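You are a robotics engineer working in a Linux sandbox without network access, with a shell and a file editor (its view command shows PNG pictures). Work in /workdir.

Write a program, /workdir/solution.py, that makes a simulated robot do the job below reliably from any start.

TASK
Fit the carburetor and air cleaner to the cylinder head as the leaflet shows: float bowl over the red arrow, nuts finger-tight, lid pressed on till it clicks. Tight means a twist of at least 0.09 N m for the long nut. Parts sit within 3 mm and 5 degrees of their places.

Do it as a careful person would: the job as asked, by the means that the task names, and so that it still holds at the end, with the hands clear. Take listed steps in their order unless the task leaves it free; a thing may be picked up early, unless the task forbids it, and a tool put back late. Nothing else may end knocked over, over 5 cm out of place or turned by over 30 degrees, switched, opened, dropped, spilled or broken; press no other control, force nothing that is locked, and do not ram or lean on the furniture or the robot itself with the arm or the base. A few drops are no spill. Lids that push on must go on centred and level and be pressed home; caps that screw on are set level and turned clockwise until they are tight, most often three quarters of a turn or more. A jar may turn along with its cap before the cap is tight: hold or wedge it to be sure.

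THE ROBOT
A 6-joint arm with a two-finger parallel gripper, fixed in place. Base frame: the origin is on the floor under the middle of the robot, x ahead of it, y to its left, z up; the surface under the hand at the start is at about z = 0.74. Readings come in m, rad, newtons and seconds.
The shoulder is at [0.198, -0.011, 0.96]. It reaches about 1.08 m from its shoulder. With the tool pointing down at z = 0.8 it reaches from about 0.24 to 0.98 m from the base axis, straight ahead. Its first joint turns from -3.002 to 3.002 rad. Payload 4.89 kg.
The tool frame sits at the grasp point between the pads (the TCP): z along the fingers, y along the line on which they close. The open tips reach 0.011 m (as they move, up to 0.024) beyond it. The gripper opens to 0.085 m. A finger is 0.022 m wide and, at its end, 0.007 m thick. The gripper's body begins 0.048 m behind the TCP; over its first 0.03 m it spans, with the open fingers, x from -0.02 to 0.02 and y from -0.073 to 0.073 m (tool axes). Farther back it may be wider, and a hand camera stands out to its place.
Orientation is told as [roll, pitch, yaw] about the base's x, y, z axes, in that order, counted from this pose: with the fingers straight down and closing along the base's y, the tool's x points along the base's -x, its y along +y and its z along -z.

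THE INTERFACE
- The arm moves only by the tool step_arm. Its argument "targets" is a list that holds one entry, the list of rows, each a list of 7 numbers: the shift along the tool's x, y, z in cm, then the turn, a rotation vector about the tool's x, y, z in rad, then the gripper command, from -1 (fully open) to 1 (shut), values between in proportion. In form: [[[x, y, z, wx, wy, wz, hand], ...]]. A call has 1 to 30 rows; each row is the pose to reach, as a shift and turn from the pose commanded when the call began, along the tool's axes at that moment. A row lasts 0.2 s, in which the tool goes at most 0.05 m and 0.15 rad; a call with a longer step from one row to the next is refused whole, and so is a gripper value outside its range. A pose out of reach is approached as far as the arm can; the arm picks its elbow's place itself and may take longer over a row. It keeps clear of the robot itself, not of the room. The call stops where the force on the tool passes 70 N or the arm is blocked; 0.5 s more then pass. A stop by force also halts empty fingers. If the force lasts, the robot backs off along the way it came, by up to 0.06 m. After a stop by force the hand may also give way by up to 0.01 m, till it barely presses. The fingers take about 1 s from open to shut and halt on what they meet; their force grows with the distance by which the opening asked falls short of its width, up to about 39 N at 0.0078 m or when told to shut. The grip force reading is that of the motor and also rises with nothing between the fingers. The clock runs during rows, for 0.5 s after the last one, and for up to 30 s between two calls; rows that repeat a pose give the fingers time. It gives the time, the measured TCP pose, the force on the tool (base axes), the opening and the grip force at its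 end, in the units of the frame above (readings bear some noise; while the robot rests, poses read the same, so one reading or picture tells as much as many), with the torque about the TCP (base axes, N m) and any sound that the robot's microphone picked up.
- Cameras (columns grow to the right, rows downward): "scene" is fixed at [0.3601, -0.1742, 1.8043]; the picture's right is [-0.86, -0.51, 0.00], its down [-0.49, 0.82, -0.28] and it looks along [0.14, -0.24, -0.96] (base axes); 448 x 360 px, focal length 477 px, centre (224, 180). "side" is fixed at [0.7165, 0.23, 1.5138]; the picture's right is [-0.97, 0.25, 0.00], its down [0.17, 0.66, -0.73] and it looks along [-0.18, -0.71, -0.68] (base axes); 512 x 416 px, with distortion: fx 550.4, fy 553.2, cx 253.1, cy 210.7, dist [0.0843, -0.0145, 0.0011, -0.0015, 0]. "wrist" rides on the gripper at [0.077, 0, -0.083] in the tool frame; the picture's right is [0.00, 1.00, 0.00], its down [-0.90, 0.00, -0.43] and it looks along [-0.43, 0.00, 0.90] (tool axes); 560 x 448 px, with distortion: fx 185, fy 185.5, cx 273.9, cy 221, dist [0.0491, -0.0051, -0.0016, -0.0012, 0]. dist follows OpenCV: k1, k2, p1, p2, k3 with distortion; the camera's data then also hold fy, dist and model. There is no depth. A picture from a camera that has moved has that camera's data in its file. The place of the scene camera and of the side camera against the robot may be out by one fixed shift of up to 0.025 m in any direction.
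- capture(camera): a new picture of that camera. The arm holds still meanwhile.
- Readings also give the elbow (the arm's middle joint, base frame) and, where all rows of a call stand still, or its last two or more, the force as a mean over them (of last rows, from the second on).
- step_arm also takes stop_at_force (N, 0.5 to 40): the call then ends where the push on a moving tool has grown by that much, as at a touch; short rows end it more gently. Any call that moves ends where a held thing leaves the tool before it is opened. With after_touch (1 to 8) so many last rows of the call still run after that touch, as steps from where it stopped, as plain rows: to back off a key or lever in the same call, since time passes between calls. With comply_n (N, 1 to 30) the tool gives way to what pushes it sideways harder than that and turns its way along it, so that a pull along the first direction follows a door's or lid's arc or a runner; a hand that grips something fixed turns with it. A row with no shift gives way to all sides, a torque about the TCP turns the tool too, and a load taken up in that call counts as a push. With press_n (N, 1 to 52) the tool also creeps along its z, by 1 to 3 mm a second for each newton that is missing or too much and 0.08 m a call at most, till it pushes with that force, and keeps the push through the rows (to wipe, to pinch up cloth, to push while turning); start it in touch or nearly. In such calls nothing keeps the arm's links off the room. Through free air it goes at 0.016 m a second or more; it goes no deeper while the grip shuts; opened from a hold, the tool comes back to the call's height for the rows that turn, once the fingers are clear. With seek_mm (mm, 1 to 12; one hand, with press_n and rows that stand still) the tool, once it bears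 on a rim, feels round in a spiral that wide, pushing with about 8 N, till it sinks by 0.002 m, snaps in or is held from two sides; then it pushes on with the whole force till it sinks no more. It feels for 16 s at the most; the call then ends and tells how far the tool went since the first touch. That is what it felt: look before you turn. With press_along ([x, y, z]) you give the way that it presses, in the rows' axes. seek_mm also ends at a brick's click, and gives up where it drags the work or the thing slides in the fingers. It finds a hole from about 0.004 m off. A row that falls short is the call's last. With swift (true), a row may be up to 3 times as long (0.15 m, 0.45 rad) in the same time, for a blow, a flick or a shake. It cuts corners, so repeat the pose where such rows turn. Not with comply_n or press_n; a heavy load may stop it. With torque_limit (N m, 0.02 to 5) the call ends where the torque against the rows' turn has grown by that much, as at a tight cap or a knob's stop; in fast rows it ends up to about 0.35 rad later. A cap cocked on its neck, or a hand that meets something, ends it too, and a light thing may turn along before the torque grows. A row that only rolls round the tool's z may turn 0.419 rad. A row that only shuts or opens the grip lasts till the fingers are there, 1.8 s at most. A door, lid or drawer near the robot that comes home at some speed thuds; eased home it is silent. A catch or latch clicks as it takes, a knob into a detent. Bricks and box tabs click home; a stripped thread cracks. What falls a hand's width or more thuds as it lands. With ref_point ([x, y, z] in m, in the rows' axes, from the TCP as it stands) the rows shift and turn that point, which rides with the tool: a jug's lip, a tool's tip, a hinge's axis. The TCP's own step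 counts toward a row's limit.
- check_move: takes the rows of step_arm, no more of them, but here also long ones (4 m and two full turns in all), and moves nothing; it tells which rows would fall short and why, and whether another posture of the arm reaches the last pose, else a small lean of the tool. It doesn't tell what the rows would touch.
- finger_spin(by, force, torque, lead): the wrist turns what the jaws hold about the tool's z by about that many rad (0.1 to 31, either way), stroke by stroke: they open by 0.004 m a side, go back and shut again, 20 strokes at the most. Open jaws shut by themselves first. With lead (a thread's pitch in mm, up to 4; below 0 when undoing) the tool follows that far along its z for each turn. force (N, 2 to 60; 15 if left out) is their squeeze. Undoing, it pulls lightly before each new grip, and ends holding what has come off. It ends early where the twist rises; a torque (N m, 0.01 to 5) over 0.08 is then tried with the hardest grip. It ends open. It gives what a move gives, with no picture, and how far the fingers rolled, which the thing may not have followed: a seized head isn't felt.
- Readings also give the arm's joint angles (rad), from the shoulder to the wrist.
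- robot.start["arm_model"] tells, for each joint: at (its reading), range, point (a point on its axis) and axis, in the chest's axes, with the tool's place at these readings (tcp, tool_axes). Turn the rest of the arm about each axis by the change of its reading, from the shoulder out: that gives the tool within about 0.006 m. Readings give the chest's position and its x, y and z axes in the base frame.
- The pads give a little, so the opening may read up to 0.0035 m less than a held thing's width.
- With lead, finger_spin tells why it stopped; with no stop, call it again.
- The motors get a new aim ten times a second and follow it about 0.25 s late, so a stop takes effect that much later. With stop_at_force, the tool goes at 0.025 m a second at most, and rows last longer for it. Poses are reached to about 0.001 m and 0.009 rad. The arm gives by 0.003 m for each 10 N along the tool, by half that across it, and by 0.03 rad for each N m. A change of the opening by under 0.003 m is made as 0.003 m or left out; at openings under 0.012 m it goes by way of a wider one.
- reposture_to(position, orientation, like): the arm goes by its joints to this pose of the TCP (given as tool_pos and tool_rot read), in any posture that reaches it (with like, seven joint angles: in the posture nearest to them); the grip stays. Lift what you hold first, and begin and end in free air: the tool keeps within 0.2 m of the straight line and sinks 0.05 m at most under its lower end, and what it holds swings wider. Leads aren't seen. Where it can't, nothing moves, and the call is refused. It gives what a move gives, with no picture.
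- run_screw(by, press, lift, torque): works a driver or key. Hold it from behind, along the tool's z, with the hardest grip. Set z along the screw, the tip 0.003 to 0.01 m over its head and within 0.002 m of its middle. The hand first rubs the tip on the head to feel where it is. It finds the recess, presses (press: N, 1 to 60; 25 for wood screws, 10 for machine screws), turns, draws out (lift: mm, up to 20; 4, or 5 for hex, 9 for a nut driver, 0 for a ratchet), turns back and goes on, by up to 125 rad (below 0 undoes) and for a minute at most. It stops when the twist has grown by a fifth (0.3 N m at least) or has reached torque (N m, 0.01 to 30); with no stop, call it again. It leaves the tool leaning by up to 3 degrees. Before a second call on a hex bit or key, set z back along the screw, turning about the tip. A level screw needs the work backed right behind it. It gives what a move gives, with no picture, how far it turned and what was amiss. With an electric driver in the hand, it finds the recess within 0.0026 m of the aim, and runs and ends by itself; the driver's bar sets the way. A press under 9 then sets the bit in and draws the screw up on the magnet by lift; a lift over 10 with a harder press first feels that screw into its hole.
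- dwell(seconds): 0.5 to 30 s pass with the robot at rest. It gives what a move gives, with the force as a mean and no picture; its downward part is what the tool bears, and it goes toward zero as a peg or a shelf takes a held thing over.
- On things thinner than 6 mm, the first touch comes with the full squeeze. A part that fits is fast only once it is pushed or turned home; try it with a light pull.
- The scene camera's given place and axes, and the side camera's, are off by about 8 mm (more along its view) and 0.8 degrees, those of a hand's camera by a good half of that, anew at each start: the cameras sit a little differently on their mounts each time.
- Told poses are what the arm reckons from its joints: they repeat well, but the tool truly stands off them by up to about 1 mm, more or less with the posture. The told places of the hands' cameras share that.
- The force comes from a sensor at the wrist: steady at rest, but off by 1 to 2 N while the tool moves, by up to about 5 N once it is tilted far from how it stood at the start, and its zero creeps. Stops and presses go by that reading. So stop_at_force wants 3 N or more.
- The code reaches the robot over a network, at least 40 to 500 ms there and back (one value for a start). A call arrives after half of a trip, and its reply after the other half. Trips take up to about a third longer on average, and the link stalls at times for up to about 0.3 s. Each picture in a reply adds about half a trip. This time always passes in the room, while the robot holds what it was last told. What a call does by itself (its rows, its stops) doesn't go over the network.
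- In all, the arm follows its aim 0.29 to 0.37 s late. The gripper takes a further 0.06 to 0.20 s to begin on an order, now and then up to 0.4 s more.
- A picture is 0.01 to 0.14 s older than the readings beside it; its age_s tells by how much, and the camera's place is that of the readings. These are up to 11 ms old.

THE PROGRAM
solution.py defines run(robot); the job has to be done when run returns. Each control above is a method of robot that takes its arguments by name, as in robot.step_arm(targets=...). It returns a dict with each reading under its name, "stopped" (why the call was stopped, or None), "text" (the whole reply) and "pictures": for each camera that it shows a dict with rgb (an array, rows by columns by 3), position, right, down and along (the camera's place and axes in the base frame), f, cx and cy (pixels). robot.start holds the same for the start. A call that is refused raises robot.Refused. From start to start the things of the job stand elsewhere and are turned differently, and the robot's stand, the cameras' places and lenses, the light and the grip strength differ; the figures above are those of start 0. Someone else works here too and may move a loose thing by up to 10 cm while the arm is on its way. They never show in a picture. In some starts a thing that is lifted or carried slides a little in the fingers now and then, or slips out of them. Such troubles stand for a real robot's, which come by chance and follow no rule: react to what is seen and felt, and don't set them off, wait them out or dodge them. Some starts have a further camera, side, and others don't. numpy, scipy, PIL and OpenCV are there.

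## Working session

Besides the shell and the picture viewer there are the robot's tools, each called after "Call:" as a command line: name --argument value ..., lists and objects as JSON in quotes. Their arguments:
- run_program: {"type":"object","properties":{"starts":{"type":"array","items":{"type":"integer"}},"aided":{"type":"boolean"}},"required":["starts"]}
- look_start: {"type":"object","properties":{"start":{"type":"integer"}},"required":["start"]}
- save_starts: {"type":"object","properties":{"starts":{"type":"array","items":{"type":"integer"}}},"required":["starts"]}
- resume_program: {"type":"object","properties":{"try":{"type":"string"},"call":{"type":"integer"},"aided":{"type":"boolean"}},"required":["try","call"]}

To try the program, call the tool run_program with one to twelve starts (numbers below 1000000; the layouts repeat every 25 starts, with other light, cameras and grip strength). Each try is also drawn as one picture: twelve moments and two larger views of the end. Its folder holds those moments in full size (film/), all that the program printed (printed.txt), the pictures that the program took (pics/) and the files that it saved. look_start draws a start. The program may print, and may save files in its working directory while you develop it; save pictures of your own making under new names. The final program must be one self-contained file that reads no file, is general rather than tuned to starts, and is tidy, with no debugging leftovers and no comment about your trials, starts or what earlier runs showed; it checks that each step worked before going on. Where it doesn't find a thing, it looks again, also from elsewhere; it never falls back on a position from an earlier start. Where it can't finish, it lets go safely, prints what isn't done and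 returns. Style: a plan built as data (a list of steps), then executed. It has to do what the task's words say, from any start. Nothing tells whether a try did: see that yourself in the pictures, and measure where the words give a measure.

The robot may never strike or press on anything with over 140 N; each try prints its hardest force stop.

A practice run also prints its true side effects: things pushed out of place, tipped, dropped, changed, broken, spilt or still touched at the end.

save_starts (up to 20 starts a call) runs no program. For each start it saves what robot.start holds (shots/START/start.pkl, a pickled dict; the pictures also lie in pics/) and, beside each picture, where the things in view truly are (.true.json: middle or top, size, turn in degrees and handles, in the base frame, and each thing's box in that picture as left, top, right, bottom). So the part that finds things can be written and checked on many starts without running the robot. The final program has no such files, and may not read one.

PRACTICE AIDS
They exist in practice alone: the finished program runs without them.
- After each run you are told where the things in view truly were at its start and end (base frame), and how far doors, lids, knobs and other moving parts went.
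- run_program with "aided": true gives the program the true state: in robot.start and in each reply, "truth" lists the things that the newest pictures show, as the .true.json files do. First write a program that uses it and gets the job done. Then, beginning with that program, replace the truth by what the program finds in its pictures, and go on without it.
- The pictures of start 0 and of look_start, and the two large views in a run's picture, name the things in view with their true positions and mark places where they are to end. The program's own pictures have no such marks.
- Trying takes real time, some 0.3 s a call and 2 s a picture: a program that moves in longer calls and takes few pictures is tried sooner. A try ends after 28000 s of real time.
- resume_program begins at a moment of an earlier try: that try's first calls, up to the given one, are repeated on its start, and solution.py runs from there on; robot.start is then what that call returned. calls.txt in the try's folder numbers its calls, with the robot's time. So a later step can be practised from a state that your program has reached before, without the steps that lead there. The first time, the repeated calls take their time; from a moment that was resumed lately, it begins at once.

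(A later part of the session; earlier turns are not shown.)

```bash
cd /workdir && wc -l src/*.py && cat src/a_head.py src/b_view.py
```

```text
  129 src/a_head.py
  149 src/b_view.py
  331 src/c_model.py
  248 src/d_find.py
  153 src/e_arm.py
  148 src/f_plan.py
  688 src/g_job.py
 1846 total
"""Fits the carburetor and air cleaner to the cylinder head, in the order of the leaflet.

The hand camera is calibrated on the grain of the bench.  Edge models of the parts are then
found in its pictures.  PLAN lists the steps; each one looks at its part just before taking it,
measures it in the fingers, fits it, and checks the result.

Lengths are in metres, except in the part models, which are drawn in millimetres.  The frame of
a part has its origin in the middle of its underside, x along the two studs and the red arrow
toward -y.
"""
from contextlib import suppress
from dataclasses import dataclass, replace
from functools import cache
from itertools import product

import cv2
import numpy as np
from scipy.optimize import least_squares
from scipy.spatial.transform import Rotation

MM = 0.001
BENCH_Z = 0.74
UP = np.array([0.0, 0.0, 1.0])
DOWN_AXES = np.diag([-1.0, 1.0, -1.0])      # the tool's axes at orientation [0, 0, 0]
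CAMERA_IN_TOOL = np.array([0.0768, 0.0, -0.083])


class Trouble(Exception):
    """A move or a check did not work."""


class NoWay(Trouble):
    """A move was not begun, for want of room."""


class Lost(Trouble):
    """Trying again in the same way is not likely to help."""


# ---------------------------------------------------------------- geometry

def turn(vector):
    return Rotation.from_rotvec(vector).as_matrix()


def turn_z(angle):
    return turn(UP * angle)


def turn_of(matrix):
    return Rotation.from_matrix(matrix).as_rotvec()


def heading(angle):
    return np.array([np.cos(angle), np.sin(angle), 0.0])


def bearing(vector):
    return float(np.arctan2(vector[1], vector[0]))


def wrap(angle, period=2 * np.pi):
    return (angle + period / 2) % period - period / 2


def unit(vectors):
    return vectors / np.maximum(np.linalg.norm(vectors, axis=-1, keepdims=True), 1e-12)


def at_height(point, z):
    return np.array([point[0], point[1], z])


def tool_axes(yaw, lean=0.0):
    """Fingers down, then leaned so that they point along the heading `yaw`, away from the camera."""
    return turn_z(yaw) @ turn([0.0, -lean, 0.0]) @ DOWN_AXES


@dataclass
class Pose:
    p: np.ndarray
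    R: np.ndarray

    @staticmethod
    def flat(point, yaw):
        return Pose(np.array(point, float), turn_z(yaw))

    def __call__(self, points):
        return np.asarray(points) @ self.R.T + self.p

    def __matmul__(self, other):
        return Pose(self(other.p), self.R @ other.R)

    def inverse(self):
        return Pose(-self.R.T @ self.p, self.R.T)

    def shifted(self, by):
        return Pose(self.p + by, self.R)

    def gap_to(self, other):
        """The distance and the angle between two poses."""
        return np.linalg.norm(other.p - self.p), np.linalg.norm(turn_of(self.R.T @ other.R))

    def near(self, other, distance, angle):
        return bool(np.all(np.array(self.gap_to(other)) < (distance, angle)))

    @property
    def yaw(self):
        return bearing(self.R[:, 0])

    @property
    def tilt(self):
        return float(np.arccos(np.clip(self.R[2, 2], -1, 1)))


ORIGIN = Pose.flat((0, 0, 0), 0)
HALF_TURN = Pose.flat((0, 0, 0), np.pi)


def lean_of(tool):
    return float(np.arccos(np.clip(-tool.R[2, 2], -1, 1)))


def tip_reach(opening):
    """How far the fingertips stand out beyond the TCP."""
    return float(np.interp(opening, [0.015, 0.03, 0.045, 0.06, 0.072, 0.085],
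                           [0.0243, 0.0237, 0.0221, 0.0191, 0.0159, 0.0113]))


# ---------------------------------------------------------------- pictures

def hand_blocks(opening):
    """Corners of convex blocks that cover what the hand camera sees of the hand (tool frame)."""
    tip, gap = tip_reach(opening) / MM, opening / 2 / MM
    sections = [[(11, gap, gap + 7.5, tip), (11, gap, gap + 14, tip - 38)],
                [(18, gap + 1, gap + 12, tip - 42), (19.5, 6, 22, -62)],
                [(14, gap + 6, gap + 24, tip - 44), (12, 45, 72, -75)],
                [(18, 0, 30, -50), (38, 0, 42, -85)]]
    for side in (-1, 1):
        for block in sections:
            yield MM * np.array([(x, side * y, z) for half, inner, outer, z in block
                                 for x in (-half, half) for y in (inner, outer)])


def told_place(picture):
    left, _, right = np.linalg.svd(np.column_stack([picture[key] for key in ("right", "down", "along")]))
    return Pose(np.array(picture["position"], float), left @ right)


class View:
    """A picture with its camera.  `fix` is the camera's true offset from its told place."""

    def __init__(self, picture, fix=np.zeros(6), tool=None, opening=0.085):
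        self.rgb = np.asarray(picture["rgb"])
        self.log = np.log(self.rgb.astype(np.float32) + 12)
        self.soft = cv2.GaussianBlur(np.sqrt(self.rgb.astype(np.float32) + 12) / 8, (0, 0), 0.6)
        self.told = told_place(picture)
        self.focal = np.array([picture["f"], picture.get("fy", picture["f"])])
        self.centre = np.array([picture["cx"], picture["cy"]]) - 0.5
        self.lens = np.array(picture.get("dist", np.zeros(5)), float)
        self.tool, self.opening = tool, opening
        self.correct(fix)

    def correct(self, fix):
        self.camera = self.told @ Pose(fix[:3], turn(fix[3:6]))
        self.free = np.zeros(self.rgb.shape[:2], np.uint8)
        self.free[3:-3, 3:-3] = 1
        if self.tool is not None:
            for block in hand_blocks(self.opening):
                share = np.linspace(0, 1, 8)[:, None, None, None]
                edges = (block[:, None] * share + block[None] * (1 - share)).reshape(-1, 3)
                hull = cv2.convexHull(np.round(self.project(self.tool(edges))).astype(np.int32))
                cv2.fillConvexPoly(self.free, hull, 0)
            self.free = cv2.erode(self.free, np.ones((5, 5)))

    def bend(self, x, y):
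        k1, k2, p1, p2, k3 = self.lens
        r2 = np.minimum(x * x + y * y, 5)
        gain = 1 + r2 * (k1 + r2 * (k2 + r2 * k3))
        return np.stack([x * gain + 2 * p1 * x * y + p2 * (r2 + 2 * x * x),
                         y * gain + p1 * (r2 + 2 * y * y) + 2 * p2 * x * y], -1)

    def project(self, points):
        local = (np.asarray(points) - self.camera.p) @ self.camera.R
        depth = np.maximum(local[..., 2], 1e-3)
        x, y = np.clip(local[..., 0] / depth, -9, 9), np.clip(local[..., 1] / depth, -9, 9)
        return self.bend(x, y) * self.focal + self.centre

    def rays(self, pixels):
        target = (np.asarray(pixels, float) - self.centre) / self.focal
        guess = target.copy()
        for _ in range(12):
            guess += target - self.bend(guess[..., 0], guess[..., 1])
        return np.concatenate([guess, np.ones_like(guess[..., :1])], -1)

    @staticmethod
    def sample(image, pixels):
        grid = pixels.astype(np.float32).reshape(len(pixels), -1, 2)
        values = cv2.remap(image, grid[..., 0], grid[..., 1], cv2.INTER_LINEAR)
        return values.reshape(pixels.shape[:-1] + image.shape[2:])

    def sees(self, pixels):
        return self.sample(self.free, pixels) > 0


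class Sheet:
    """A level grid of points, on which pictures are laid out as if seen from straight above."""

    def __init__(self, middle, half_x, half_y, step, yaw=0.0):
        self.frame, self.step = Pose.flat(at_height(middle, 0), yaw), step
        self.half = np.array([round(half_x / step), round(half_y / step)])
        self.cells = np.stack(np.meshgrid(*[np.arange(2 * n + 1) for n in self.half]), -1)

    def point(self, cells, z):
        flat = (np.asarray(cells) - self.half) * self.step
        return self.frame(np.concatenate([flat, np.full_like(flat[..., :1], z)], -1))

    def lay(self, view, z):
        """The picture's log colours on the plane at height z, and how sharply each cell is seen."""
        points = self.point(self.cells, z)
        pixels = view.project(points)
        seen = cv2.erode(view.sees(pixels).astype(np.uint8), np.ones((5, 5)))
        drop = max(view.camera.p[2] - z, 0.0)
        sharpness = view.focal[0] * MM * drop / np.sum((points - view.camera.p) ** 2, -1)
        return view.sample(view.log, pixels), (seen * sharpness).astype(np.float32)


def grain_matches(views, sheet, z, levels):
    """Points of the bench's grain followed from each picture into each other one."""
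    laid = []
    for view in views:
        colours, sharpness = sheet.lay(view, z)
        grey = colours.mean(-1)
        grain = cv2.GaussianBlur(grey, (0, 0), 1.0) - cv2.GaussianBlur(grey, (0, 0), 6.0)
        usable = cv2.erode((sharpness > 0.25).astype(np.uint8), np.ones((25, 25)))
        laid.append((np.clip(128 + 600 * grain, 0, 255).astype(np.uint8), usable))
    for i, (first, mask_i) in enumerate(laid):
        for j, (second, mask_j) in enumerate(laid[:i]):
            start = cv2.goodFeaturesToTrack(first, 120, 0.002, 20, mask=mask_i & mask_j, blockSize=9)
            if start is None:
                continue
            track = dict(winSize=(25, 25), maxLevel=levels)
            end, there, misfit = cv2.calcOpticalFlowPyrLK(first, second, start, None, **track)
            back, home, _ = cv2.calcOpticalFlowPyrLK(second, first, end, None, **track)
            good = ((there & home > 0) & (misfit < 14) & (np.linalg.norm(back - start, axis=2) < 0.5)).ravel()
            if good.sum() > 3:
                rays = [views[k].camera.inverse()(sheet.point(cells[good, 0], z))
                        for k, cells in ((i, start), (j, end))]
                yield views[i], rays[0], views[j], rays[1]
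                yield views[j], rays[1], views[i], rays[0]


def calibrate(views, middle):
    """The hand camera's offset and the bench's height that make all pictures of the bench agree."""
    sheet = Sheet(middle, 0.24, 0.24, 0.001)
    state = np.r_[np.zeros(6), BENCH_Z]
    for levels, scales in ((3, (3.0, 1.0, 0.3)), (0, (0.3,)), (0, (0.2,))):
        matches = list(grain_matches(views, sheet, state[6], levels))
        if sum(len(match[1]) for match in matches) < 200:
            raise Trouble("the hand camera could not be calibrated")

        def misfit(x):
            offset = Pose(x[:3], turn(x[3:6]))
            errors = [x[:3] / 0.02, x[3:6] / 0.05, [(x[6] - BENCH_Z) / 0.01]]
            for one, rays, other, seen in matches:
                camera = one.told @ offset
                rays = rays @ camera.R.T
                local = (other.told @ offset).inverse()(camera.p + rays * (x[6] - camera.p[2]) / rays[:, 2:])
                errors.append(((local / local[:, 2:] - seen / seen[:, 2:])[:, :2] * other.focal).ravel())
            return np.concatenate(errors)

        for scale in scales:
            state = least_squares(misfit, state, loss="cauchy", f_scale=scale, x_scale=MM).x
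        for view in views:
            view.correct(state[:6])
    return state[:6], state[6]
```

```bash
cd /workdir && cat src/c_model.py
```

```text
# ---------------------------------------------------------------- edge models

class Edges:
    """Points on the edges of a thing, each with its direction and the normal of its wall.

    half: the point lies in the middle of a thin plate, whose faces are this far off.
    girth: the point lies on the axis of a rod, whose outline is this far to the side.
    solids: the pieces that can hide the points.
    """

    def __init__(self, rows, solids=()):
        self.rows, self.solids = rows, solids
        self.point, self.along, self.normal, self.half = (rows[:, i:i + 3] for i in (0, 3, 6, 9))
        self.girth = rows[:, 12:]

    @staticmethod
    def of(point, along, normal=0.0, thickness=0.0, girth=0.0):
        rows = np.zeros((len(point), 13))
        rows[:, :3], rows[:, 3:6], rows[:, 6:9] = point * MM, along, normal
        rows[:, 11], rows[:, 12] = thickness * MM / 2, girth * MM
        return Edges(rows)

    def __add__(self, other):
        return Edges(np.vstack([self.rows, other.rows]), self.solids + other.solids)

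    def at(self, pose):
        turned = [vectors @ pose.R.T for vectors in (self.along, self.normal, self.half)]
        return Edges(np.hstack([pose(self.point), *turned, self.girth]), self.solids)

    def narrowed(self, share):
        return Edges(self.rows * np.r_[1, share, np.ones(11)])

    def above(self, z):
        return Edges(self.rows[self.point[:, 2] > z * MM], self.solids)

    def hidden(self, points, toward, depth=0.0004):
        return sum((solid.hides(points, toward, depth) for solid in self.solids), np.zeros(len(points))) > 0

    def seen_from(self, eye):
        """Points, directions and outward normals of the edges that show from `eye`."""
        toward = unit(eye - self.point)
        beside = unit(np.cross(self.along, toward)) * np.sign(self.girth)
        points = self.point + beside * np.abs(self.girth)
        to_face = self.half * np.sign(np.sum(self.half * toward, 1, keepdims=True))
        shows = ~self.hidden(points + to_face, toward)
        points = points - to_face * np.sign(np.sum(self.normal * toward, 1, keepdims=True))
        return points[shows], self.along[shows], (self.normal + beside)[shows]


def ring(discs, count):
    """Points round some discs (x, y, radius), and the bearings of their normals; the first one comes twice."""
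    angles = np.linspace(0, 2 * np.pi, count + 1)
    rays, discs = np.column_stack([np.cos(angles), np.sin(angles)]), np.array(discs, float)
    outermost = discs[np.argmax(rays @ discs[:, :2].T + discs[:, 2], 1)]
    points = outermost[:, :2] + rays * outermost[:, 2:]
    return np.vstack([points[:-1], points[:1]]), angles


def outline(discs, z, thickness=0.0, hole=False):
    """The level outline round some discs, or of a hole of that shape."""
    points, angles = ring(discs, 360)
    run = np.r_[0, np.cumsum(np.linalg.norm(np.diff(points, axis=0), axis=1))]
    marks = np.linspace(0, run[-1], 4 * round(run[-1] / np.clip(run[-1] / 110, 1, 4) / 4), endpoint=False)
    x, y, angle = (np.interp(marks, run, values) for values in (*points.T, angles))
    normal = np.column_stack([np.cos(angle), np.sin(angle), 0 * x]) * (-1 if hole else 1)
    return Edges.of(np.column_stack([x, y, 0 * x + z]), np.cross(UP, normal), normal, thickness)


def rod(x, y, radius, low, high):
    axis = np.linspace([x, y, low], [x, y, high], round((high - low) / 1.6) + 1)
    return Edges.of(axis, UP, girth=radius) + Edges.of(axis, UP, girth=-radius)


def corners(length, width, radius, y=0.0):
    return [(i * (length / 2 - radius), y + j * (width / 2 - radius), radius) for i in (-1, 1) for j in (-1, 1)]


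@dataclass
class Patch:
    """Points on a surface of one colour."""
    colour: str
    points: np.ndarray
    normals: np.ndarray


def patch(colour, z, *places):
    return Patch(colour, MM * np.array([(x, y, z) for x, y in places]), np.tile(UP, (len(places), 1)))


class Solid:
    """A convex piece of a part: the outline round some discs, drawn up from `low` to `high` in `frame`.

    holes: discs that go right through.  rims: the heights at which its outline shows as an edge.
    """

    def __init__(self, colour, discs, low, high, holes=(), rims=None, frame=ORIGIN):
        points = ring(discs, 24)[0]
        walls = unit(np.diff(points, axis=0)) @ [[0, -1, 0], [1, 0, 0]]
        corner = np.array([(x, y, z) for z in (low, high) for x, y in points[:-1]])
        self.corners = frame(MM * corner)
        self.normals = np.vstack([walls, UP, -UP]) @ frame.R.T
        self.limits = (self.corners @ self.normals.T).max(0)

        thin = high - low <= 4
        levels = [((low + high) / 2, high - low)] if thin else [(z, 0) for z in ((low, high) if rims is None else rims)]
        edges = [outline(shape, z, thickness, shape is not discs)
                 for z, thickness in levels for shape in [discs] + [[hole] for hole in holes]]
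        edges += [rod(*disc, low + 1.5, high - 1.5) for disc in discs if high - low > 9]
        self.edges = sum(edges, Edges(np.zeros((0, 13)), (self,))).at(frame)

        grid = np.array(list(product(*np.linspace(points.min(0), points.max(0), 11).T)))
        inside = np.all(grid @ walls[:, :2].T < np.sum(points[:-1] * walls[:, :2], 1) - 1.5, 1)
        for x, y, radius in holes:
            inside &= np.hypot(*(grid - (x, y)).T) > radius + 1.5
        side = outline(discs, 0)
        spots = [(x, y, z, *normal) for x, y in grid[inside] for z, normal in ((low, -UP), (high, UP))]
        spots += [(x, y, z, *normal) for (x, y, _), normal in zip(side.point[::2] / MM, side.normal[::2])
                  for z in np.linspace(low, high, 5)[1:-1] if high - low > 9]
        self.patch = Patch(colour, frame(MM * np.array(spots)[:, :3]), np.array(spots)[:, 3:] @ frame.R.T)

    def distance(self, points):
        return (points @ self.normals.T - self.limits).max(-1)

    def hides(self, points, toward, depth):
        """Whether the rays from the points pass through the piece by more than `depth`."""
        rate = toward @ self.normals.T
        reach = (self.limits - depth - points @ self.normals.T) / np.where(rate == 0, 1e-12, rate)
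        return np.maximum(np.where(rate < 0, reach, 0).max(-1), 0) < np.where(rate >= 0, reach, np.inf).min(-1)


@dataclass
class Block:
    """A box that the hand must keep out of."""
    pose: Pose
    half: np.ndarray

    def at(self, pose):
        return Block(pose @ self.pose, self.half)

    def distance(self, points):
        beyond = np.abs((points - self.pose.p) @ self.pose.R) - self.half
        return np.linalg.norm(np.maximum(beyond, 0), axis=-1) + np.minimum(beyond.max(-1), 0)

    def points(self):
        return self.pose(self.half * np.array(list(product((-1, 0, 1), repeat=3))))


def block(length, width, height, x=0.0, y=0.0, z=0.0, lean=0.0):
    foot = Pose(MM * np.array([x, y, z]), turn([-lean, 0, 0]))
    return Block(foot @ Pose.flat(UP * height * MM / 2, 0), MM * np.array([length, width, height]) / 2)


@dataclass
class Pinch:
    """A way to hold a part that lies right side up: the line on which the fingers close, and where they touch."""
    across: float               # degrees from the part's x
    width: float
    touch: tuple
    floor: float                # the fingers reach down to this height
    cost: float = 0.0           # how much less sure it is than the best one
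    fits: bool = True           # else it only serves to bring the part to a better place
    skims: bool = False         # the fingertips must bear on what the part lies on
    steepest: float = 60.0      # degrees: the hand leans between -60 and this


@dataclass(eq=False)
class Model:
    name: str
    edges: Edges
    bulk: list                  # blocks that hold it
    pinches: list = ()
    handles: list = ()          # (axis, width, middle): where it can be gripped however it lies
    tumbles: list = ()          # (roll, pitch) in degrees: how else it may lie after a fall
    alikes: list = ()           # other poses in which it looks nearly the same
    patches: list = ()
    symmetric: bool = True      # the same after half a turn
    rest: float = 0.0           # height of its underside over the bench at the start
    squeeze: float = 0.004      # how far under its width the fingers are told to go
    soft: bool = False          # it squashes between them
    like: float = 0.25          # from close by, a likeness above this counts as found

    def __post_init__(self):
        self.patches = self.patches or [solid.patch for solid in self.edges.solids]
        self.points = np.vstack([piece.points() for piece in self.bulk])
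        self.corners = np.vstack([solid.corners for solid in self.edges.solids] or [self.points])
        self.centre = self.bulk[0].pose.p

    def resting(self, axes):
        """Its pose, so turned, on a level surface and over its origin."""
        return Pose(-at_height(axes @ self.centre, (self.corners @ axes[2]).min()), axes)

    def lies(self, props=()):
        """How it may lie after a fall: on one of its sides, or propped up at these angles."""
        sides = [turn(np.radians([0, pitch, 0])) @ turn(np.radians([roll, 0, 0])) for roll, pitch in ((0, 0), *self.tumbles)]
        ways = [heading(angle) for angle in np.arange(4 if self.symmetric else 8) * np.pi / 4]
        propped = [turn(way * angle) @ side for side in sides if abs(side[2, 2]) > 0.999 for angle in props for way in ways]
        return [self.resting(axes) for axes in sides + propped]


def made_of(*solids):
    return sum((solid.edges for solid in solids[1:]), solids[0].edges)


# Colours as (brightness, red over green, blue over green), in logs against the bench's own colour:
# the middle of the range and its half width.
COLOURS = {
    "blue": ((0.2, -0.56, 0.5), (0.9, 0.3, 0.3)),
    "red": ((0.05, 0.58, -0.02), (0.8, 0.3, 0.2)),
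    "brass": ((0.3, -0.04, -0.38), (1.0, 0.15, 0.22)),
    "brown": ((-0.2, 0.22, -0.1), (0.9, 0.22, 0.24)),
    "metal": ((0.4, -0.17, 0.12), (0.9, 0.11, 0.14)),
    "mirror": ((0.5, -0.12, 0.08), (1.1, 0.18, 0.2)),
    "grey": ((0.05, -0.18, 0.17), (0.65, 0.1, 0.1)),
    "black": ((-0.7, -0.15, 0.15), (0.8, 0.1, 0.11)),
    "orange": ((0.1, 0.47, -0.54), (0.7, 0.25, 0.3)),
    "yellow": ((0.3, -0.05, -0.65), (0.7, 0.14, 0.3)),
    "beige": ((0.4, -0.08, -0.08), (0.6, 0.1, 0.13)),
    "paper": ((0.8, -0.13, 0.05), (0.5, 0.1, 0.15)),
}

X, Y, Z = np.eye(3)
STUD_X = 21.5
STUD_TIP_Z = 152.0
SHOULDER_Z = 134.0              # below this the studs are thicker
PORT_Z = 64.0
HOLES = [(0, 0, 10), (STUD_X, 0, 3.6), (-STUD_X, 0, 3.6)]
BOWL = Pose(MM * 26 * UP, turn([np.pi / 2, 0, 0]))
INLET = Pose(MM * np.array([0, -20, 34]), turn([0, np.pi / 2, 0]))
NUT_LYING = Pose(MM * np.array([9, 0, 7.0]), turn([0, -np.radians(93), 0]) @ turn_z(np.pi / 2))
NUT_ON_HEAD = Pose(MM * 18 * UP, turn([np.pi, 0, 0]))


def diamond(margin=0.0):
    return [(0, 0, 16.9 + margin), (STUD_X, 0, 7.9 + margin), (-STUD_X, 0, 7.9 + margin)]


def side_pinches(width, z, floor):
    return [Pinch(90, width, (x, 0, z), floor, 0.01 * abs(x)) for x in (0, -20, 20, -38, 38)]


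def side_handles(width, z):
    return [(Y, width, (x, 0, z)) for x in (0, -38, 38)]


def flat_part(name, colour, thickness, margin):
    """A plate from the gasket stand.  On a bare top, the rounded fingertips only get a thin one with their corners."""
    length, width = 58.8 + 2 * margin, 33.8 + 2 * margin
    off_top = Pinch(90, width - 2, (0, 0, thickness - 1.2), 0, 1.0, False, True, 60 if thickness > 3 else -50)
    return Model(
        name, made_of(Solid(colour, diamond(margin), 0, thickness, HOLES)), [block(length, width, thickness)],
        [Pinch(0, length, (0, 0, thickness / 2), thickness - 7), off_top],
        [(X, length, (0, 0, thickness - 2)), (Y, width - 2, (0, 0, thickness - 2))], rest=0.014, like=0.42)


def hollow_part(name, colour, length, width, radius, height, wall, floor):
    """A box with rounded corners that is open underneath."""
    inner_rim = outline(corners(length - 2 * wall, width - 2 * wall, radius - wall), 0, hole=True)
    return Model(
        name, made_of(Solid(colour, corners(length, width, radius), 0, height)) + inner_rim,
        [block(length, width, height)], side_pinches(width, (floor + height) / 2 + 2, floor),
        side_handles(width, height / 2) + [(Z, height, (0, y * (width / 2 - 2), height / 2)) for y in (-1, 1)],
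        [(90, 0), (180, 0), (0, 90)])


PORT_GASKET = flat_part("port gasket", "blue", 1.5, 1.3)
CARB_GASKET = flat_part("carburetor gasket", "red", 1.5, 1.3)
SPACER = flat_part("spacer plate", "brass", 4.0, 0.0)
INSULATOR = Model(
    "insulator block",
    made_of(Solid("brown", diamond(), 0, 14, HOLES), Solid("brown", corners(60, 28, 5.5, y=27), 0, 3)),
    [block(58.8, 33.8, 14), block(60, 28, 3, y=27)],
    [Pinch(0, 58.8, (0, 0, 11), 3.5)] + [Pinch(across, 33.8, (0, 0, 11), 4.5, 0.3) for across in (66, 90, 114)],
    [(X, 58.8, (0, 0, 7)), (X, 60, (0, 30, 1.5))] + [(Z, 14, (x, 0, 7)) for x in (-18, 18)],
    [(90, 0), (-80, 0), (160, 0), (180, 0), (-160, 0), (0, 90), (0, -90)],
    [HALF_TURN, Pose(MM * 14 * UP, turn(Y * np.pi))], symmetric=False)
CARBURETOR = Model(
    "carburetor",
    made_of(Solid("metal", diamond(), 47, 52, HOLES), Solid("metal", diamond(), 0, 5, HOLES),
            Solid("metal", [(0, 0, 14), (STUD_X, 0, 7.4), (-STUD_X, 0, 7.4)], 5, 47, rims=()),
            Solid("brass", [(0, 0, 21.2)], 22.5, 39, frame=BOWL),
            Solid("brass", [(0, 0, 15)], 39, 45, rims=(45,), frame=BOWL),
            Solid("metal", [(0, 0, 4.8)], 45, 48.7, rims=(48.7,), frame=BOWL),
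            Solid("brass", [(0, 0, 2.4)], 20, 34.5, rims=(34.5,), frame=INLET),
            Solid("metal", [(0, -10, 4)], -26, -14, rims=(), frame=BOWL)),
    [block(58.8, 44, 52, y=5), block(46, 32, 48, y=-33)],
    [Pinch(0, 58.8, (0, 0, 48), 36), Pinch(0, 42.4, (0, -35, 26), 17, fits=False)],
    [(X, 58.8, (0, 0, z)) for z in (10, 26, 42)] + [(Z, 52, (x, 0, 26)) for x in (-20, 20)]
    + [(heading(angle)[[0, 2, 1]], 42.4, (0, -31, 26)) for angle in np.arange(6) * np.pi / 6],
    [(roll, pitch) for roll, pitch in product(range(-88, 45, 22), range(-60, 61, 30)) if roll or pitch] + [(0, 90)],
    [BOWL @ Pose.flat((0, 0, 0), angle) @ BOWL.inverse() for angle in np.arange(1, 12) * np.pi / 6],
    symmetric=False, squeeze=0.008)
BASE = Model(
    "air cleaner base",
    made_of(Solid("grey", corners(124, 60, 14), 0, 4, HOLES))
    + outline(corners(116.5, 52.3, 11.2), 12) + outline(corners(111.5, 47.3, 8.8), 12, hole=True),
    [block(124, 60, 4)] + [piece for i in (-1, 1) for piece in (block(116, 3, 12, y=25 * i), block(3, 52, 12, x=57 * i))],
    side_pinches(52.3, 11, 5.6), side_handles(60, 1) + side_handles(52.3, 10), [(180, 0), (80, 0)])
FILTER = hollow_part("pleated filter", "orange", 109.5, 45.4, 9.5, 28, 7, 12)
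FOAM = Model(
    "foam pad", made_of(Solid("yellow", corners(108, 44, 9.5), 0, 9)), [block(108, 44, 9)],
    side_pinches(44, 7.3, 1.6), side_handles(44, 6), [(90, 0)], squeeze=0.011, soft=True)
LID = hollow_part("air cleaner lid", "black", 124.3, 60, 14.5, 43, 2.5, 20)
NUT = Model(        # drawn standing on its flange, then laid on its side with the flange toward +x
    "long nut",
    made_of(Solid("mirror", [(*6.85 * heading(angle)[:2], 0.1) for angle in np.arange(6) * np.pi / 3], 1.5, 18,
                  [(0, 0, 3)], (18,), NUT_LYING),
            Solid("mirror", [(0, 0, 7.5)], 0, 1.5, [(0, 0, 3)], frame=NUT_LYING)),
    [block(18, 14, 14)],
    [Pinch(90, 13.8, (-4, 0, 6.5), 1.3), Pinch(0, 18.2, (0, 0, 6.5), 1.3, fits=False)]
    + [Pinch(across, 15, (0, 0, 6.5), 1.3, 0.3, fits=False) for across in (75, 105)],
    [(turn(X * angle) @ Y, 14, (0, 0, 7)) for angle in np.arange(6) * np.pi / 6]
    + [(heading(angle), 18.5, (0, 0, 7)) for angle in np.arange(-2, 3) * np.pi / 6],
    [(0, 93), (0, -87)],
    [Pose.flat((x * MM, y * MM, 0), yaw) for x, y, yaw in product((0, -3, 3), (0, -3, 3, -6, 6), (0, np.pi))][1:],
    symmetric=False, squeeze=0.008, like=0.42)
HEAD = Model(
    "cylinder head",
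    sum([outline([(x, y, 4)], 18.5) for x in (-67.2, 67.2) for y in (-64.8, 57)]
        + [rod(x, 0, 2.8, PORT_Z + 6, STUD_TIP_Z - 3) + outline([(x, 0, 2.6)], STUD_TIP_Z) for x in (-STUD_X, STUD_X)]
        + [outline([(0, -73.3, 0.1), (-18.7, -46.3, 0.1), (18.7, -46.3, 0.1)], 18), outline(HOLES[:1], PORT_Z, hole=True)],
        outline(corners(155.5, 143.4, 0.5, y=-4.4), 18)),
    [block(156, 144, 18, y=-4), block(68, 82, PORT_Z, y=6), block(24, 52, 58, x=-44, y=7), block(44, 18, 56, x=54, y=12)]
    + [block(6, 6, STUD_TIP_Z, x=x) for x in (-STUD_X, STUD_X)],
    patches=[patch("red", 18, (0, -60), (-6, -53), (6, -53)),
             patch("beige", 18, (-40, -62), (40, -62), (-55, -45), (55, -45), (-55, 60), (55, 60))], symmetric=False)
LEAFLET = Model(
    "leaflet", Edges.of(np.linspace([-210, 0, 0], [210, 0, 0], 105), X, -Y),
    [block(424, 20, 300, y=8, lean=0.47), block(424, 70, 265, y=160), block(424, 600, 10, y=300)],
    patches=[patch("paper", 2 * y, *[(x, y) for x in (-195, -120, 0, 30, 195)]) for y in (5, 20)], symmetric=False)
STAND = block(36, 66, 12.8, z=-14)
```

```bash
cd /workdir && cat src/d_find.py
```

```text
# ---------------------------------------------------------------- finding and fitting

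# How far a guess may be off, along and about x, y and z.
LYING = np.array([0.01, 0.01, 0.0005, 0.002, 0.002, 0.2])
TUMBLED = np.array([0.01, 0.01, 0.0005, 0.002, 0.002, 0.01])
RAISED = np.array([0.01, 0.01, 0.002, 0.01, 0.01, 0.2])
LOOSE = np.array([0.01, 0.01, 0.008, 0.15, 0.15, 0.2])
STACKED = np.array([0.002, 0.002, 0.001, 0.03, 0.03, 0.05])
LEVEL = np.array([0.002, 0.002, 0.0005, 0.002, 0.002, 0.05])
GRIPPED = np.array([0.002, 0.002, 0.0001, 0.001, 0.001, 0.02])
SLIDING = np.array([0.001, 0.0001, 0.001, 0.001, 0.02, 0.005])
SWINGING = np.array([0.001, 0.0001, 0.001, 0.02, 0.06, 0.08])

# How far from the model's edges, in pixels, each round of a fit looks.
NEAR = (4, 3, 2, 1.5, 1.5)
FAR = (12, 12, 8, 6, 4, 3, 2, 1.5)


def tint(log_colours):
    red, green, blue = np.moveaxis(log_colours, -1, 0)
    return np.stack([(red + green + blue) / 3, red - green, blue - green], -1)


def bench_colour(views, middle, z):
    sheet = Sheet(middle, 0.2, 0.3, 0.004, bearing(middle))
    laid = [sheet.lay(view, z) for view in views]
    return np.median(np.concatenate([tint(colours[sharp > 0]) for colours, sharp in laid]), 0)


def colours_at(points, views, bench):
    """The median tint of each point that is in view."""
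    seen = np.full((len(views), len(points), 3), np.nan)
    for row, view in zip(seen, views):
        pixels = view.project(points)
        row[view.sees(pixels)] = (tint(view.sample(view.log, pixels)) - bench)[view.sees(pixels)]
    return np.nanmedian(seen[:, np.isfinite(seen[..., 0]).any(0)], 0) if np.isfinite(seen).any() else seen[0, :0]


def colour_match(model, pose, views, bench):
    """From 0 to 1: how well the pictures show the model's colours on what faces up at this pose."""
    marks, hues = {}, {}
    for surface in model.patches:
        points = surface.points[surface.normals @ pose.R[2] > 0.6]
        points = points[~model.edges.hidden(points, pose.R[2])]
        seen = colours_at(pose(points), views, bench) if len(points) else []
        if len(seen) > 2:
            middle, spread = COLOURS[surface.colour]
            off_hue = np.median(seen, 0)[1:] - hues.setdefault(surface.colour, np.median(seen, 0)[1:])
            marks.setdefault(surface.colour, []).extend(
                1 / (1 + np.sum(((seen - middle) / spread) ** 4, 1) + (np.linalg.norm(off_hue) / 0.1) ** 4))
    return float(np.prod([np.mean(mark) for mark in marks.values()]) ** (1 / len(marks))) if marks else 0.0


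def edge_field(views, sheet, z):
    """Edge directions (as doubled angles) on the plane at height z, averaged over the pictures."""
    total, weight = 0.0, 0.0
    for view in views:
        colours, sharpness = sheet.lay(view, z)
        colours = cv2.GaussianBlur(tint(colours) * np.float32([1, 1.5, 1.5]), (0, 0), 0.7)
        slope = cv2.Sobel(colours, -1, 1, 0, scale=1 / 8) + 1j * cv2.Sobel(colours, -1, 0, 1, scale=1 / 8)
        total = total + sharpness ** 2 * np.sum(slope ** 2, -1) / (np.sum(np.abs(slope) ** 2, -1) + 0.04 ** 2)
        weight = weight + sharpness ** 2
    return total / (weight + 0.02)


def peaks(score, count, apart):
    """The cells (column, row) of the highest local maxima."""
    rows, columns = np.nonzero((score >= cv2.dilate(score, np.ones((apart, apart)))) & (score > 0))
    order = np.argsort(-score[rows, columns])[:count]
    return np.column_stack([columns[order], rows[order]])


def layers(model, lie):
    """The level edges that show from above when the model lies so, in the fullest bands of height."""
    up = lie.R[2]
    points, along, _ = model.edges.seen_from(10 * up)
    keep = np.abs(along @ up) < 0.7
    for aside in (*lie.R[:2], *-lie.R[:2]):
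        keep &= ~model.edges.hidden(points, unit(up + 0.4 * aside), 0.0015)
    points, along = lie(points[keep]), along[keep] @ lie.R.T
    found, total = [], len(points)
    while len(found) < 4 and len(points) > 0.12 * total:
        near = np.abs(points[:, 2] - points[:, 2:]) < 0.004
        band = near[near.sum(1).argmax()]
        found.append((points[band], np.arctan2(along[band, 1], along[band, 0])))
        points, along = points[~band], along[~band]
    return found


def search(model, lie, views, sheet, bench, avoid):
    """The poses on the sheet at which the model, at the height and tilt of `lie`, is most like the pictures."""
    bands = layers(model, lie)
    total = sum(len(points) for points, _ in bands)
    span = max(np.linalg.norm(points[:, :2], axis=1).max() for points, _ in bands) / sheet.step
    half = int(span) + 2
    fields = [edge_field(views, sheet, points[:, 2].mean()) for points, _ in bands]
    planes = [[cv2.GaussianBlur(part.astype(np.float32), (0, 0), 0.7) for part in (field.real, field.imag)]
              for field in fields]
    sweep = np.pi if model.symmetric and abs(lie.R[2, 2]) > 0.999 else 2 * np.pi
    best, best_angle = np.zeros((2,) + fields[0].shape, np.float32)
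    for angle in np.linspace(0, sweep, int(sweep * span / 1.8) + 1, endpoint=False):
        score = 0
        for (points, directions), pair in zip(bands, planes):
            cells = np.round(points @ turn_z(angle).T / sheet.step).astype(int) + half
            for plane, wave in zip(pair, (np.cos, np.sin)):
                kernel = np.zeros((2 * half + 1, 2 * half + 1), np.float32)
                np.add.at(kernel, (cells[:, 1], cells[:, 0]), -wave(2 * (directions + angle)) / total)
                score = score + cv2.filter2D(plane, -1, kernel, borderType=cv2.BORDER_CONSTANT)
        best_angle[score > best] = angle
        best = np.maximum(best, score)
    for piece in avoid:
        best *= piece.distance(sheet.point(sheet.cells, lie(model.corners)[:, 2].min() + 0.006)) > 0
    found = []
    for (column, row), flip in product(peaks(best, 24, 9), (0.0, np.pi)[:2 - model.symmetric]):
        pose = Pose.flat(sheet.point([column, row], 0), sheet.frame.yaw + best_angle[row, column] + flip) @ lie
        found.append((float(best[row, column]) * (0.1 + 0.9 * colour_match(model, pose, views, bench)), pose))
    return sorted(found, key=lambda entry: -entry[0])[:4]


def nearest_edges(edges, pose, view, reach):
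    """For each edge point in view: where the picture shows an edge within `reach` pixels, and how clearly."""
    points, along, outward = edges.seen_from(pose.inverse()(view.camera.p))
    pixels = view.project(pose(points))
    across = unit(view.project(pose(points + along * 1e-4)) - pixels)[:, ::-1] * [1, -1]
    across *= np.where(np.sum(across * (view.project(pose(points + outward * 1e-4)) - pixels), 1) < 0, -1, 1)[:, None]
    offsets = np.arange(-reach - 1, reach + 1.01, 0.5)
    path = pixels[:, None] + across[:, None] * offsets[:, None]
    sideways = across[:, None, ::-1] * [0.7, -0.7]
    profile = sum(view.sample(view.soft, path + k * sideways) for k in (-1, 0, 1)) / 3
    slope = np.linalg.norm(profile[:, 2:] - profile[:, :-2], axis=2)
    before, here, after = slope[:, :-2], slope[:, 1:-1], slope[:, 2:]
    merit = here / (here + 0.1) * ((here >= before) & (here > after)) / (1 + (offsets[2:-2] / reach) ** 2)
    pick = np.arange(len(points)), merit.argmax(1)
    bow = np.minimum(before[pick] - 2 * here[pick] + after[pick], -1e-6)
    shift = offsets[2:-2][pick[1]] + np.clip(0.25 * (before[pick] - after[pick]) / bow, -0.25, 0.25)
    clarity = (merit[pick] > 0) * here[pick] ** 2 / (here[pick] ** 2 + 0.04 ** 2)
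    shown = view.sees(pixels)
    return points[shown], (pixels + across * shift[:, None])[shown], across[shown], clarity[shown]


def fit(edges, guess, views, slack, axes=np.eye(3), reaches=NEAR):
    """Lays the edges on the pictures.  Gives the pose, and the share of the edges that the pictures show there."""
    def posed(x):
        return Pose(guess.p + axes @ x[:3], turn(axes @ x[3:6]) @ guess.R)

    slack = np.r_[slack, 0.3]           # the last unknown is how much blur widens the thing, in pixels
    state, share = np.zeros(7), 0.0
    for reach in reaches:
        found = [(view, *nearest_edges(edges, posed(state), view, reach)) for view in views]
        clarity = np.concatenate([entry[4] for entry in found])
        if len(clarity) < 20:
            return guess, 0.0

        def gaps(x):
            pose = posed(x)
            return np.concatenate([np.sum((view.project(pose(points)) - pixels) * across, 1) + x[6]
                                   for view, points, pixels, across, _ in found])

        for _ in range(3):
            gap = gaps(state)
            nudges = np.diag([1e-5] * 7)
            slopes = np.column_stack([gaps(state + nudge) - gap for nudge in nudges]) / 1e-5 * slack
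            weight = clarity / (1 + (gap / (reach * (0.3 if reach <= 4 else 0.6))) ** 2) ** 2
            state += slack * np.linalg.solve(slopes.T @ (slopes * weight[:, None]) + np.eye(7),
                                             -slopes.T @ (gap * weight) - state / slack)
        share = float(np.mean(clarity * (np.abs(gaps(state)) < 0.8)))
    return posed(state), share


@dataclass
class Sighting:
    pose: Pose
    like: float                 # from 0 to 1: how much the pictures look like the model there
    weight: float               # grows with the edges that this explains, too


def sighting(model, guess, views, bench, slack, reaches=NEAR):
    pose, share = fit(model.edges, guess, views, slack, reaches=reaches)
    like = share * np.sqrt(colour_match(model, pose, views, bench))
    shown = sum(len(model.edges.seen_from(pose.inverse()(view.camera.p))[0]) for view in views)
    return Sighting(pose, like, like * np.sqrt(shown))


def by_place(model, sightings):
    """Groups sightings that overlap, each group by weight; the likeliest group first."""
    size, places = np.linalg.norm(model.bulk[0].half), []
    for seen in sorted(sightings, key=lambda seen: -seen.weight):
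        near = [place for place in places if np.linalg.norm(place[0].pose(model.centre) - seen.pose(model.centre)) < size]
        if near:
            near[0].append(seen)
        else:
            places.append([seen])
    return sorted(places, key=lambda place: -place[0].like * place[0].weight)


def spot(model, lies, views, sheet, bench, slack, avoid=(), slanted=()):
    """Sightings of the model on the sheet, in about one of these lies: the best one at each place, the likeliest first.

    Slanted views only help to judge.
    """
    guesses = [entry for lie in lies for entry in search(model, lie, views, sheet, bench, avoid)]
    guesses = [pose for _, pose in sorted(guesses, key=lambda entry: -entry[0])[:min(3 + len(lies), 40)]]
    floors = np.array([lie(model.corners)[:, 2].min() for lie in lies])
    alikes = [ORIGIN] + [alike for alike in model.alikes if slack is LOOSE or alike.tilt < 0.1]
    nudges = [Pose(0.005 * way[:3], turn(0.14 * way[3:])) for way in (*np.eye(6)[2:5], *-np.eye(6)[2:5]) if slack is LOOSE]
    found = []
    for count in (3, 1, 0):
        for guess, reaches in product(guesses, (NEAR, FAR) if slack is LOOSE else (NEAR,)):
            seen = sighting(model, guess, [*views, *slanted], bench, slack, reaches)
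            afloat = np.abs(floors - seen.pose(model.corners)[:, 2].min()).min()
            trespass = sum(np.mean(piece.distance(seen.pose(model.edges.point)) < -0.003) for piece in avoid)
            trust = np.interp(afloat, [0.002, 0.008], [1, 0.75]) * np.interp(trespass, [0.02, 0.1], [1, 0.6])
            found.append(Sighting(seen.pose, trust * seen.like, trust * seen.weight))
        places = by_place(model, found)
        leaders = [seen.pose for place, share in zip(places, (count, count // 2)) for seen in place[:share]]
        guesses = [pose @ alike for pose, alike in product(leaders, alikes)]
        for pose, nudge in product(leaders, nudges):
            middle = ORIGIN.shifted(pose(model.centre))
            guesses.append(middle @ nudge @ middle.inverse() @ pose)
    return [place[0] for place in places] or [Sighting(ORIGIN, 0.0, 0.0)]


def traced(edges, pose, view, frame):
    """The edges just where this picture shows them, told in `frame`."""
    points, pixels, across, clarity = nearest_edges(edges, pose, view, 2)
    depth = view.camera.inverse()(pose(points))[:, 2:]
    here, along, outward = ((frame.inverse() @ view.camera)(view.rays(pixels + step) * depth)[clarity > 0.3]
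                            for step in (0, across[:, ::-1] * [1, -1], across))
    return Edges.of(here / MM, unit(along - here), unit(outward - here))


def best_fit(edges, guess, offsets, views, slack, margin, axes=np.eye(3)):
    """The best of the fits that begin at these offsets from the guess.  One that ends far off must win by `margin`."""
    fits = [fit(edges, guess @ offset, views, slack, axes) for offset in offsets]
    return max(fits, key=lambda entry: entry[1] - margin * (not entry[0].near(guess, 0.002, 1.0)))


def bright_specks(views, sheet, z):
    """Small bright grey spots on an even ground, such as a nut makes from afar, the clearest first."""
    laid = [sheet.lay(view, z) for view in views]
    weight = sum(sharpness ** 2 for _, sharpness in laid)
    shine = sum(tint(colours) @ np.float32([0.5, -1.2, 1.0]) * sharpness ** 2 for colours, sharpness in laid)
    shine = cv2.GaussianBlur(shine / (weight + 1e-6), (0, 0), 1.6)
    ring = cv2.circle(np.zeros((25, 25), np.uint8), (12, 12), 9, 1, 2)
    high, low = cv2.dilate(shine, ring), cv2.erode(shine, ring)
    return sheet.point(peaks((shine - high) / (0.5 + high - low) * weight / (weight + 0.05), 12, 9), z)
```

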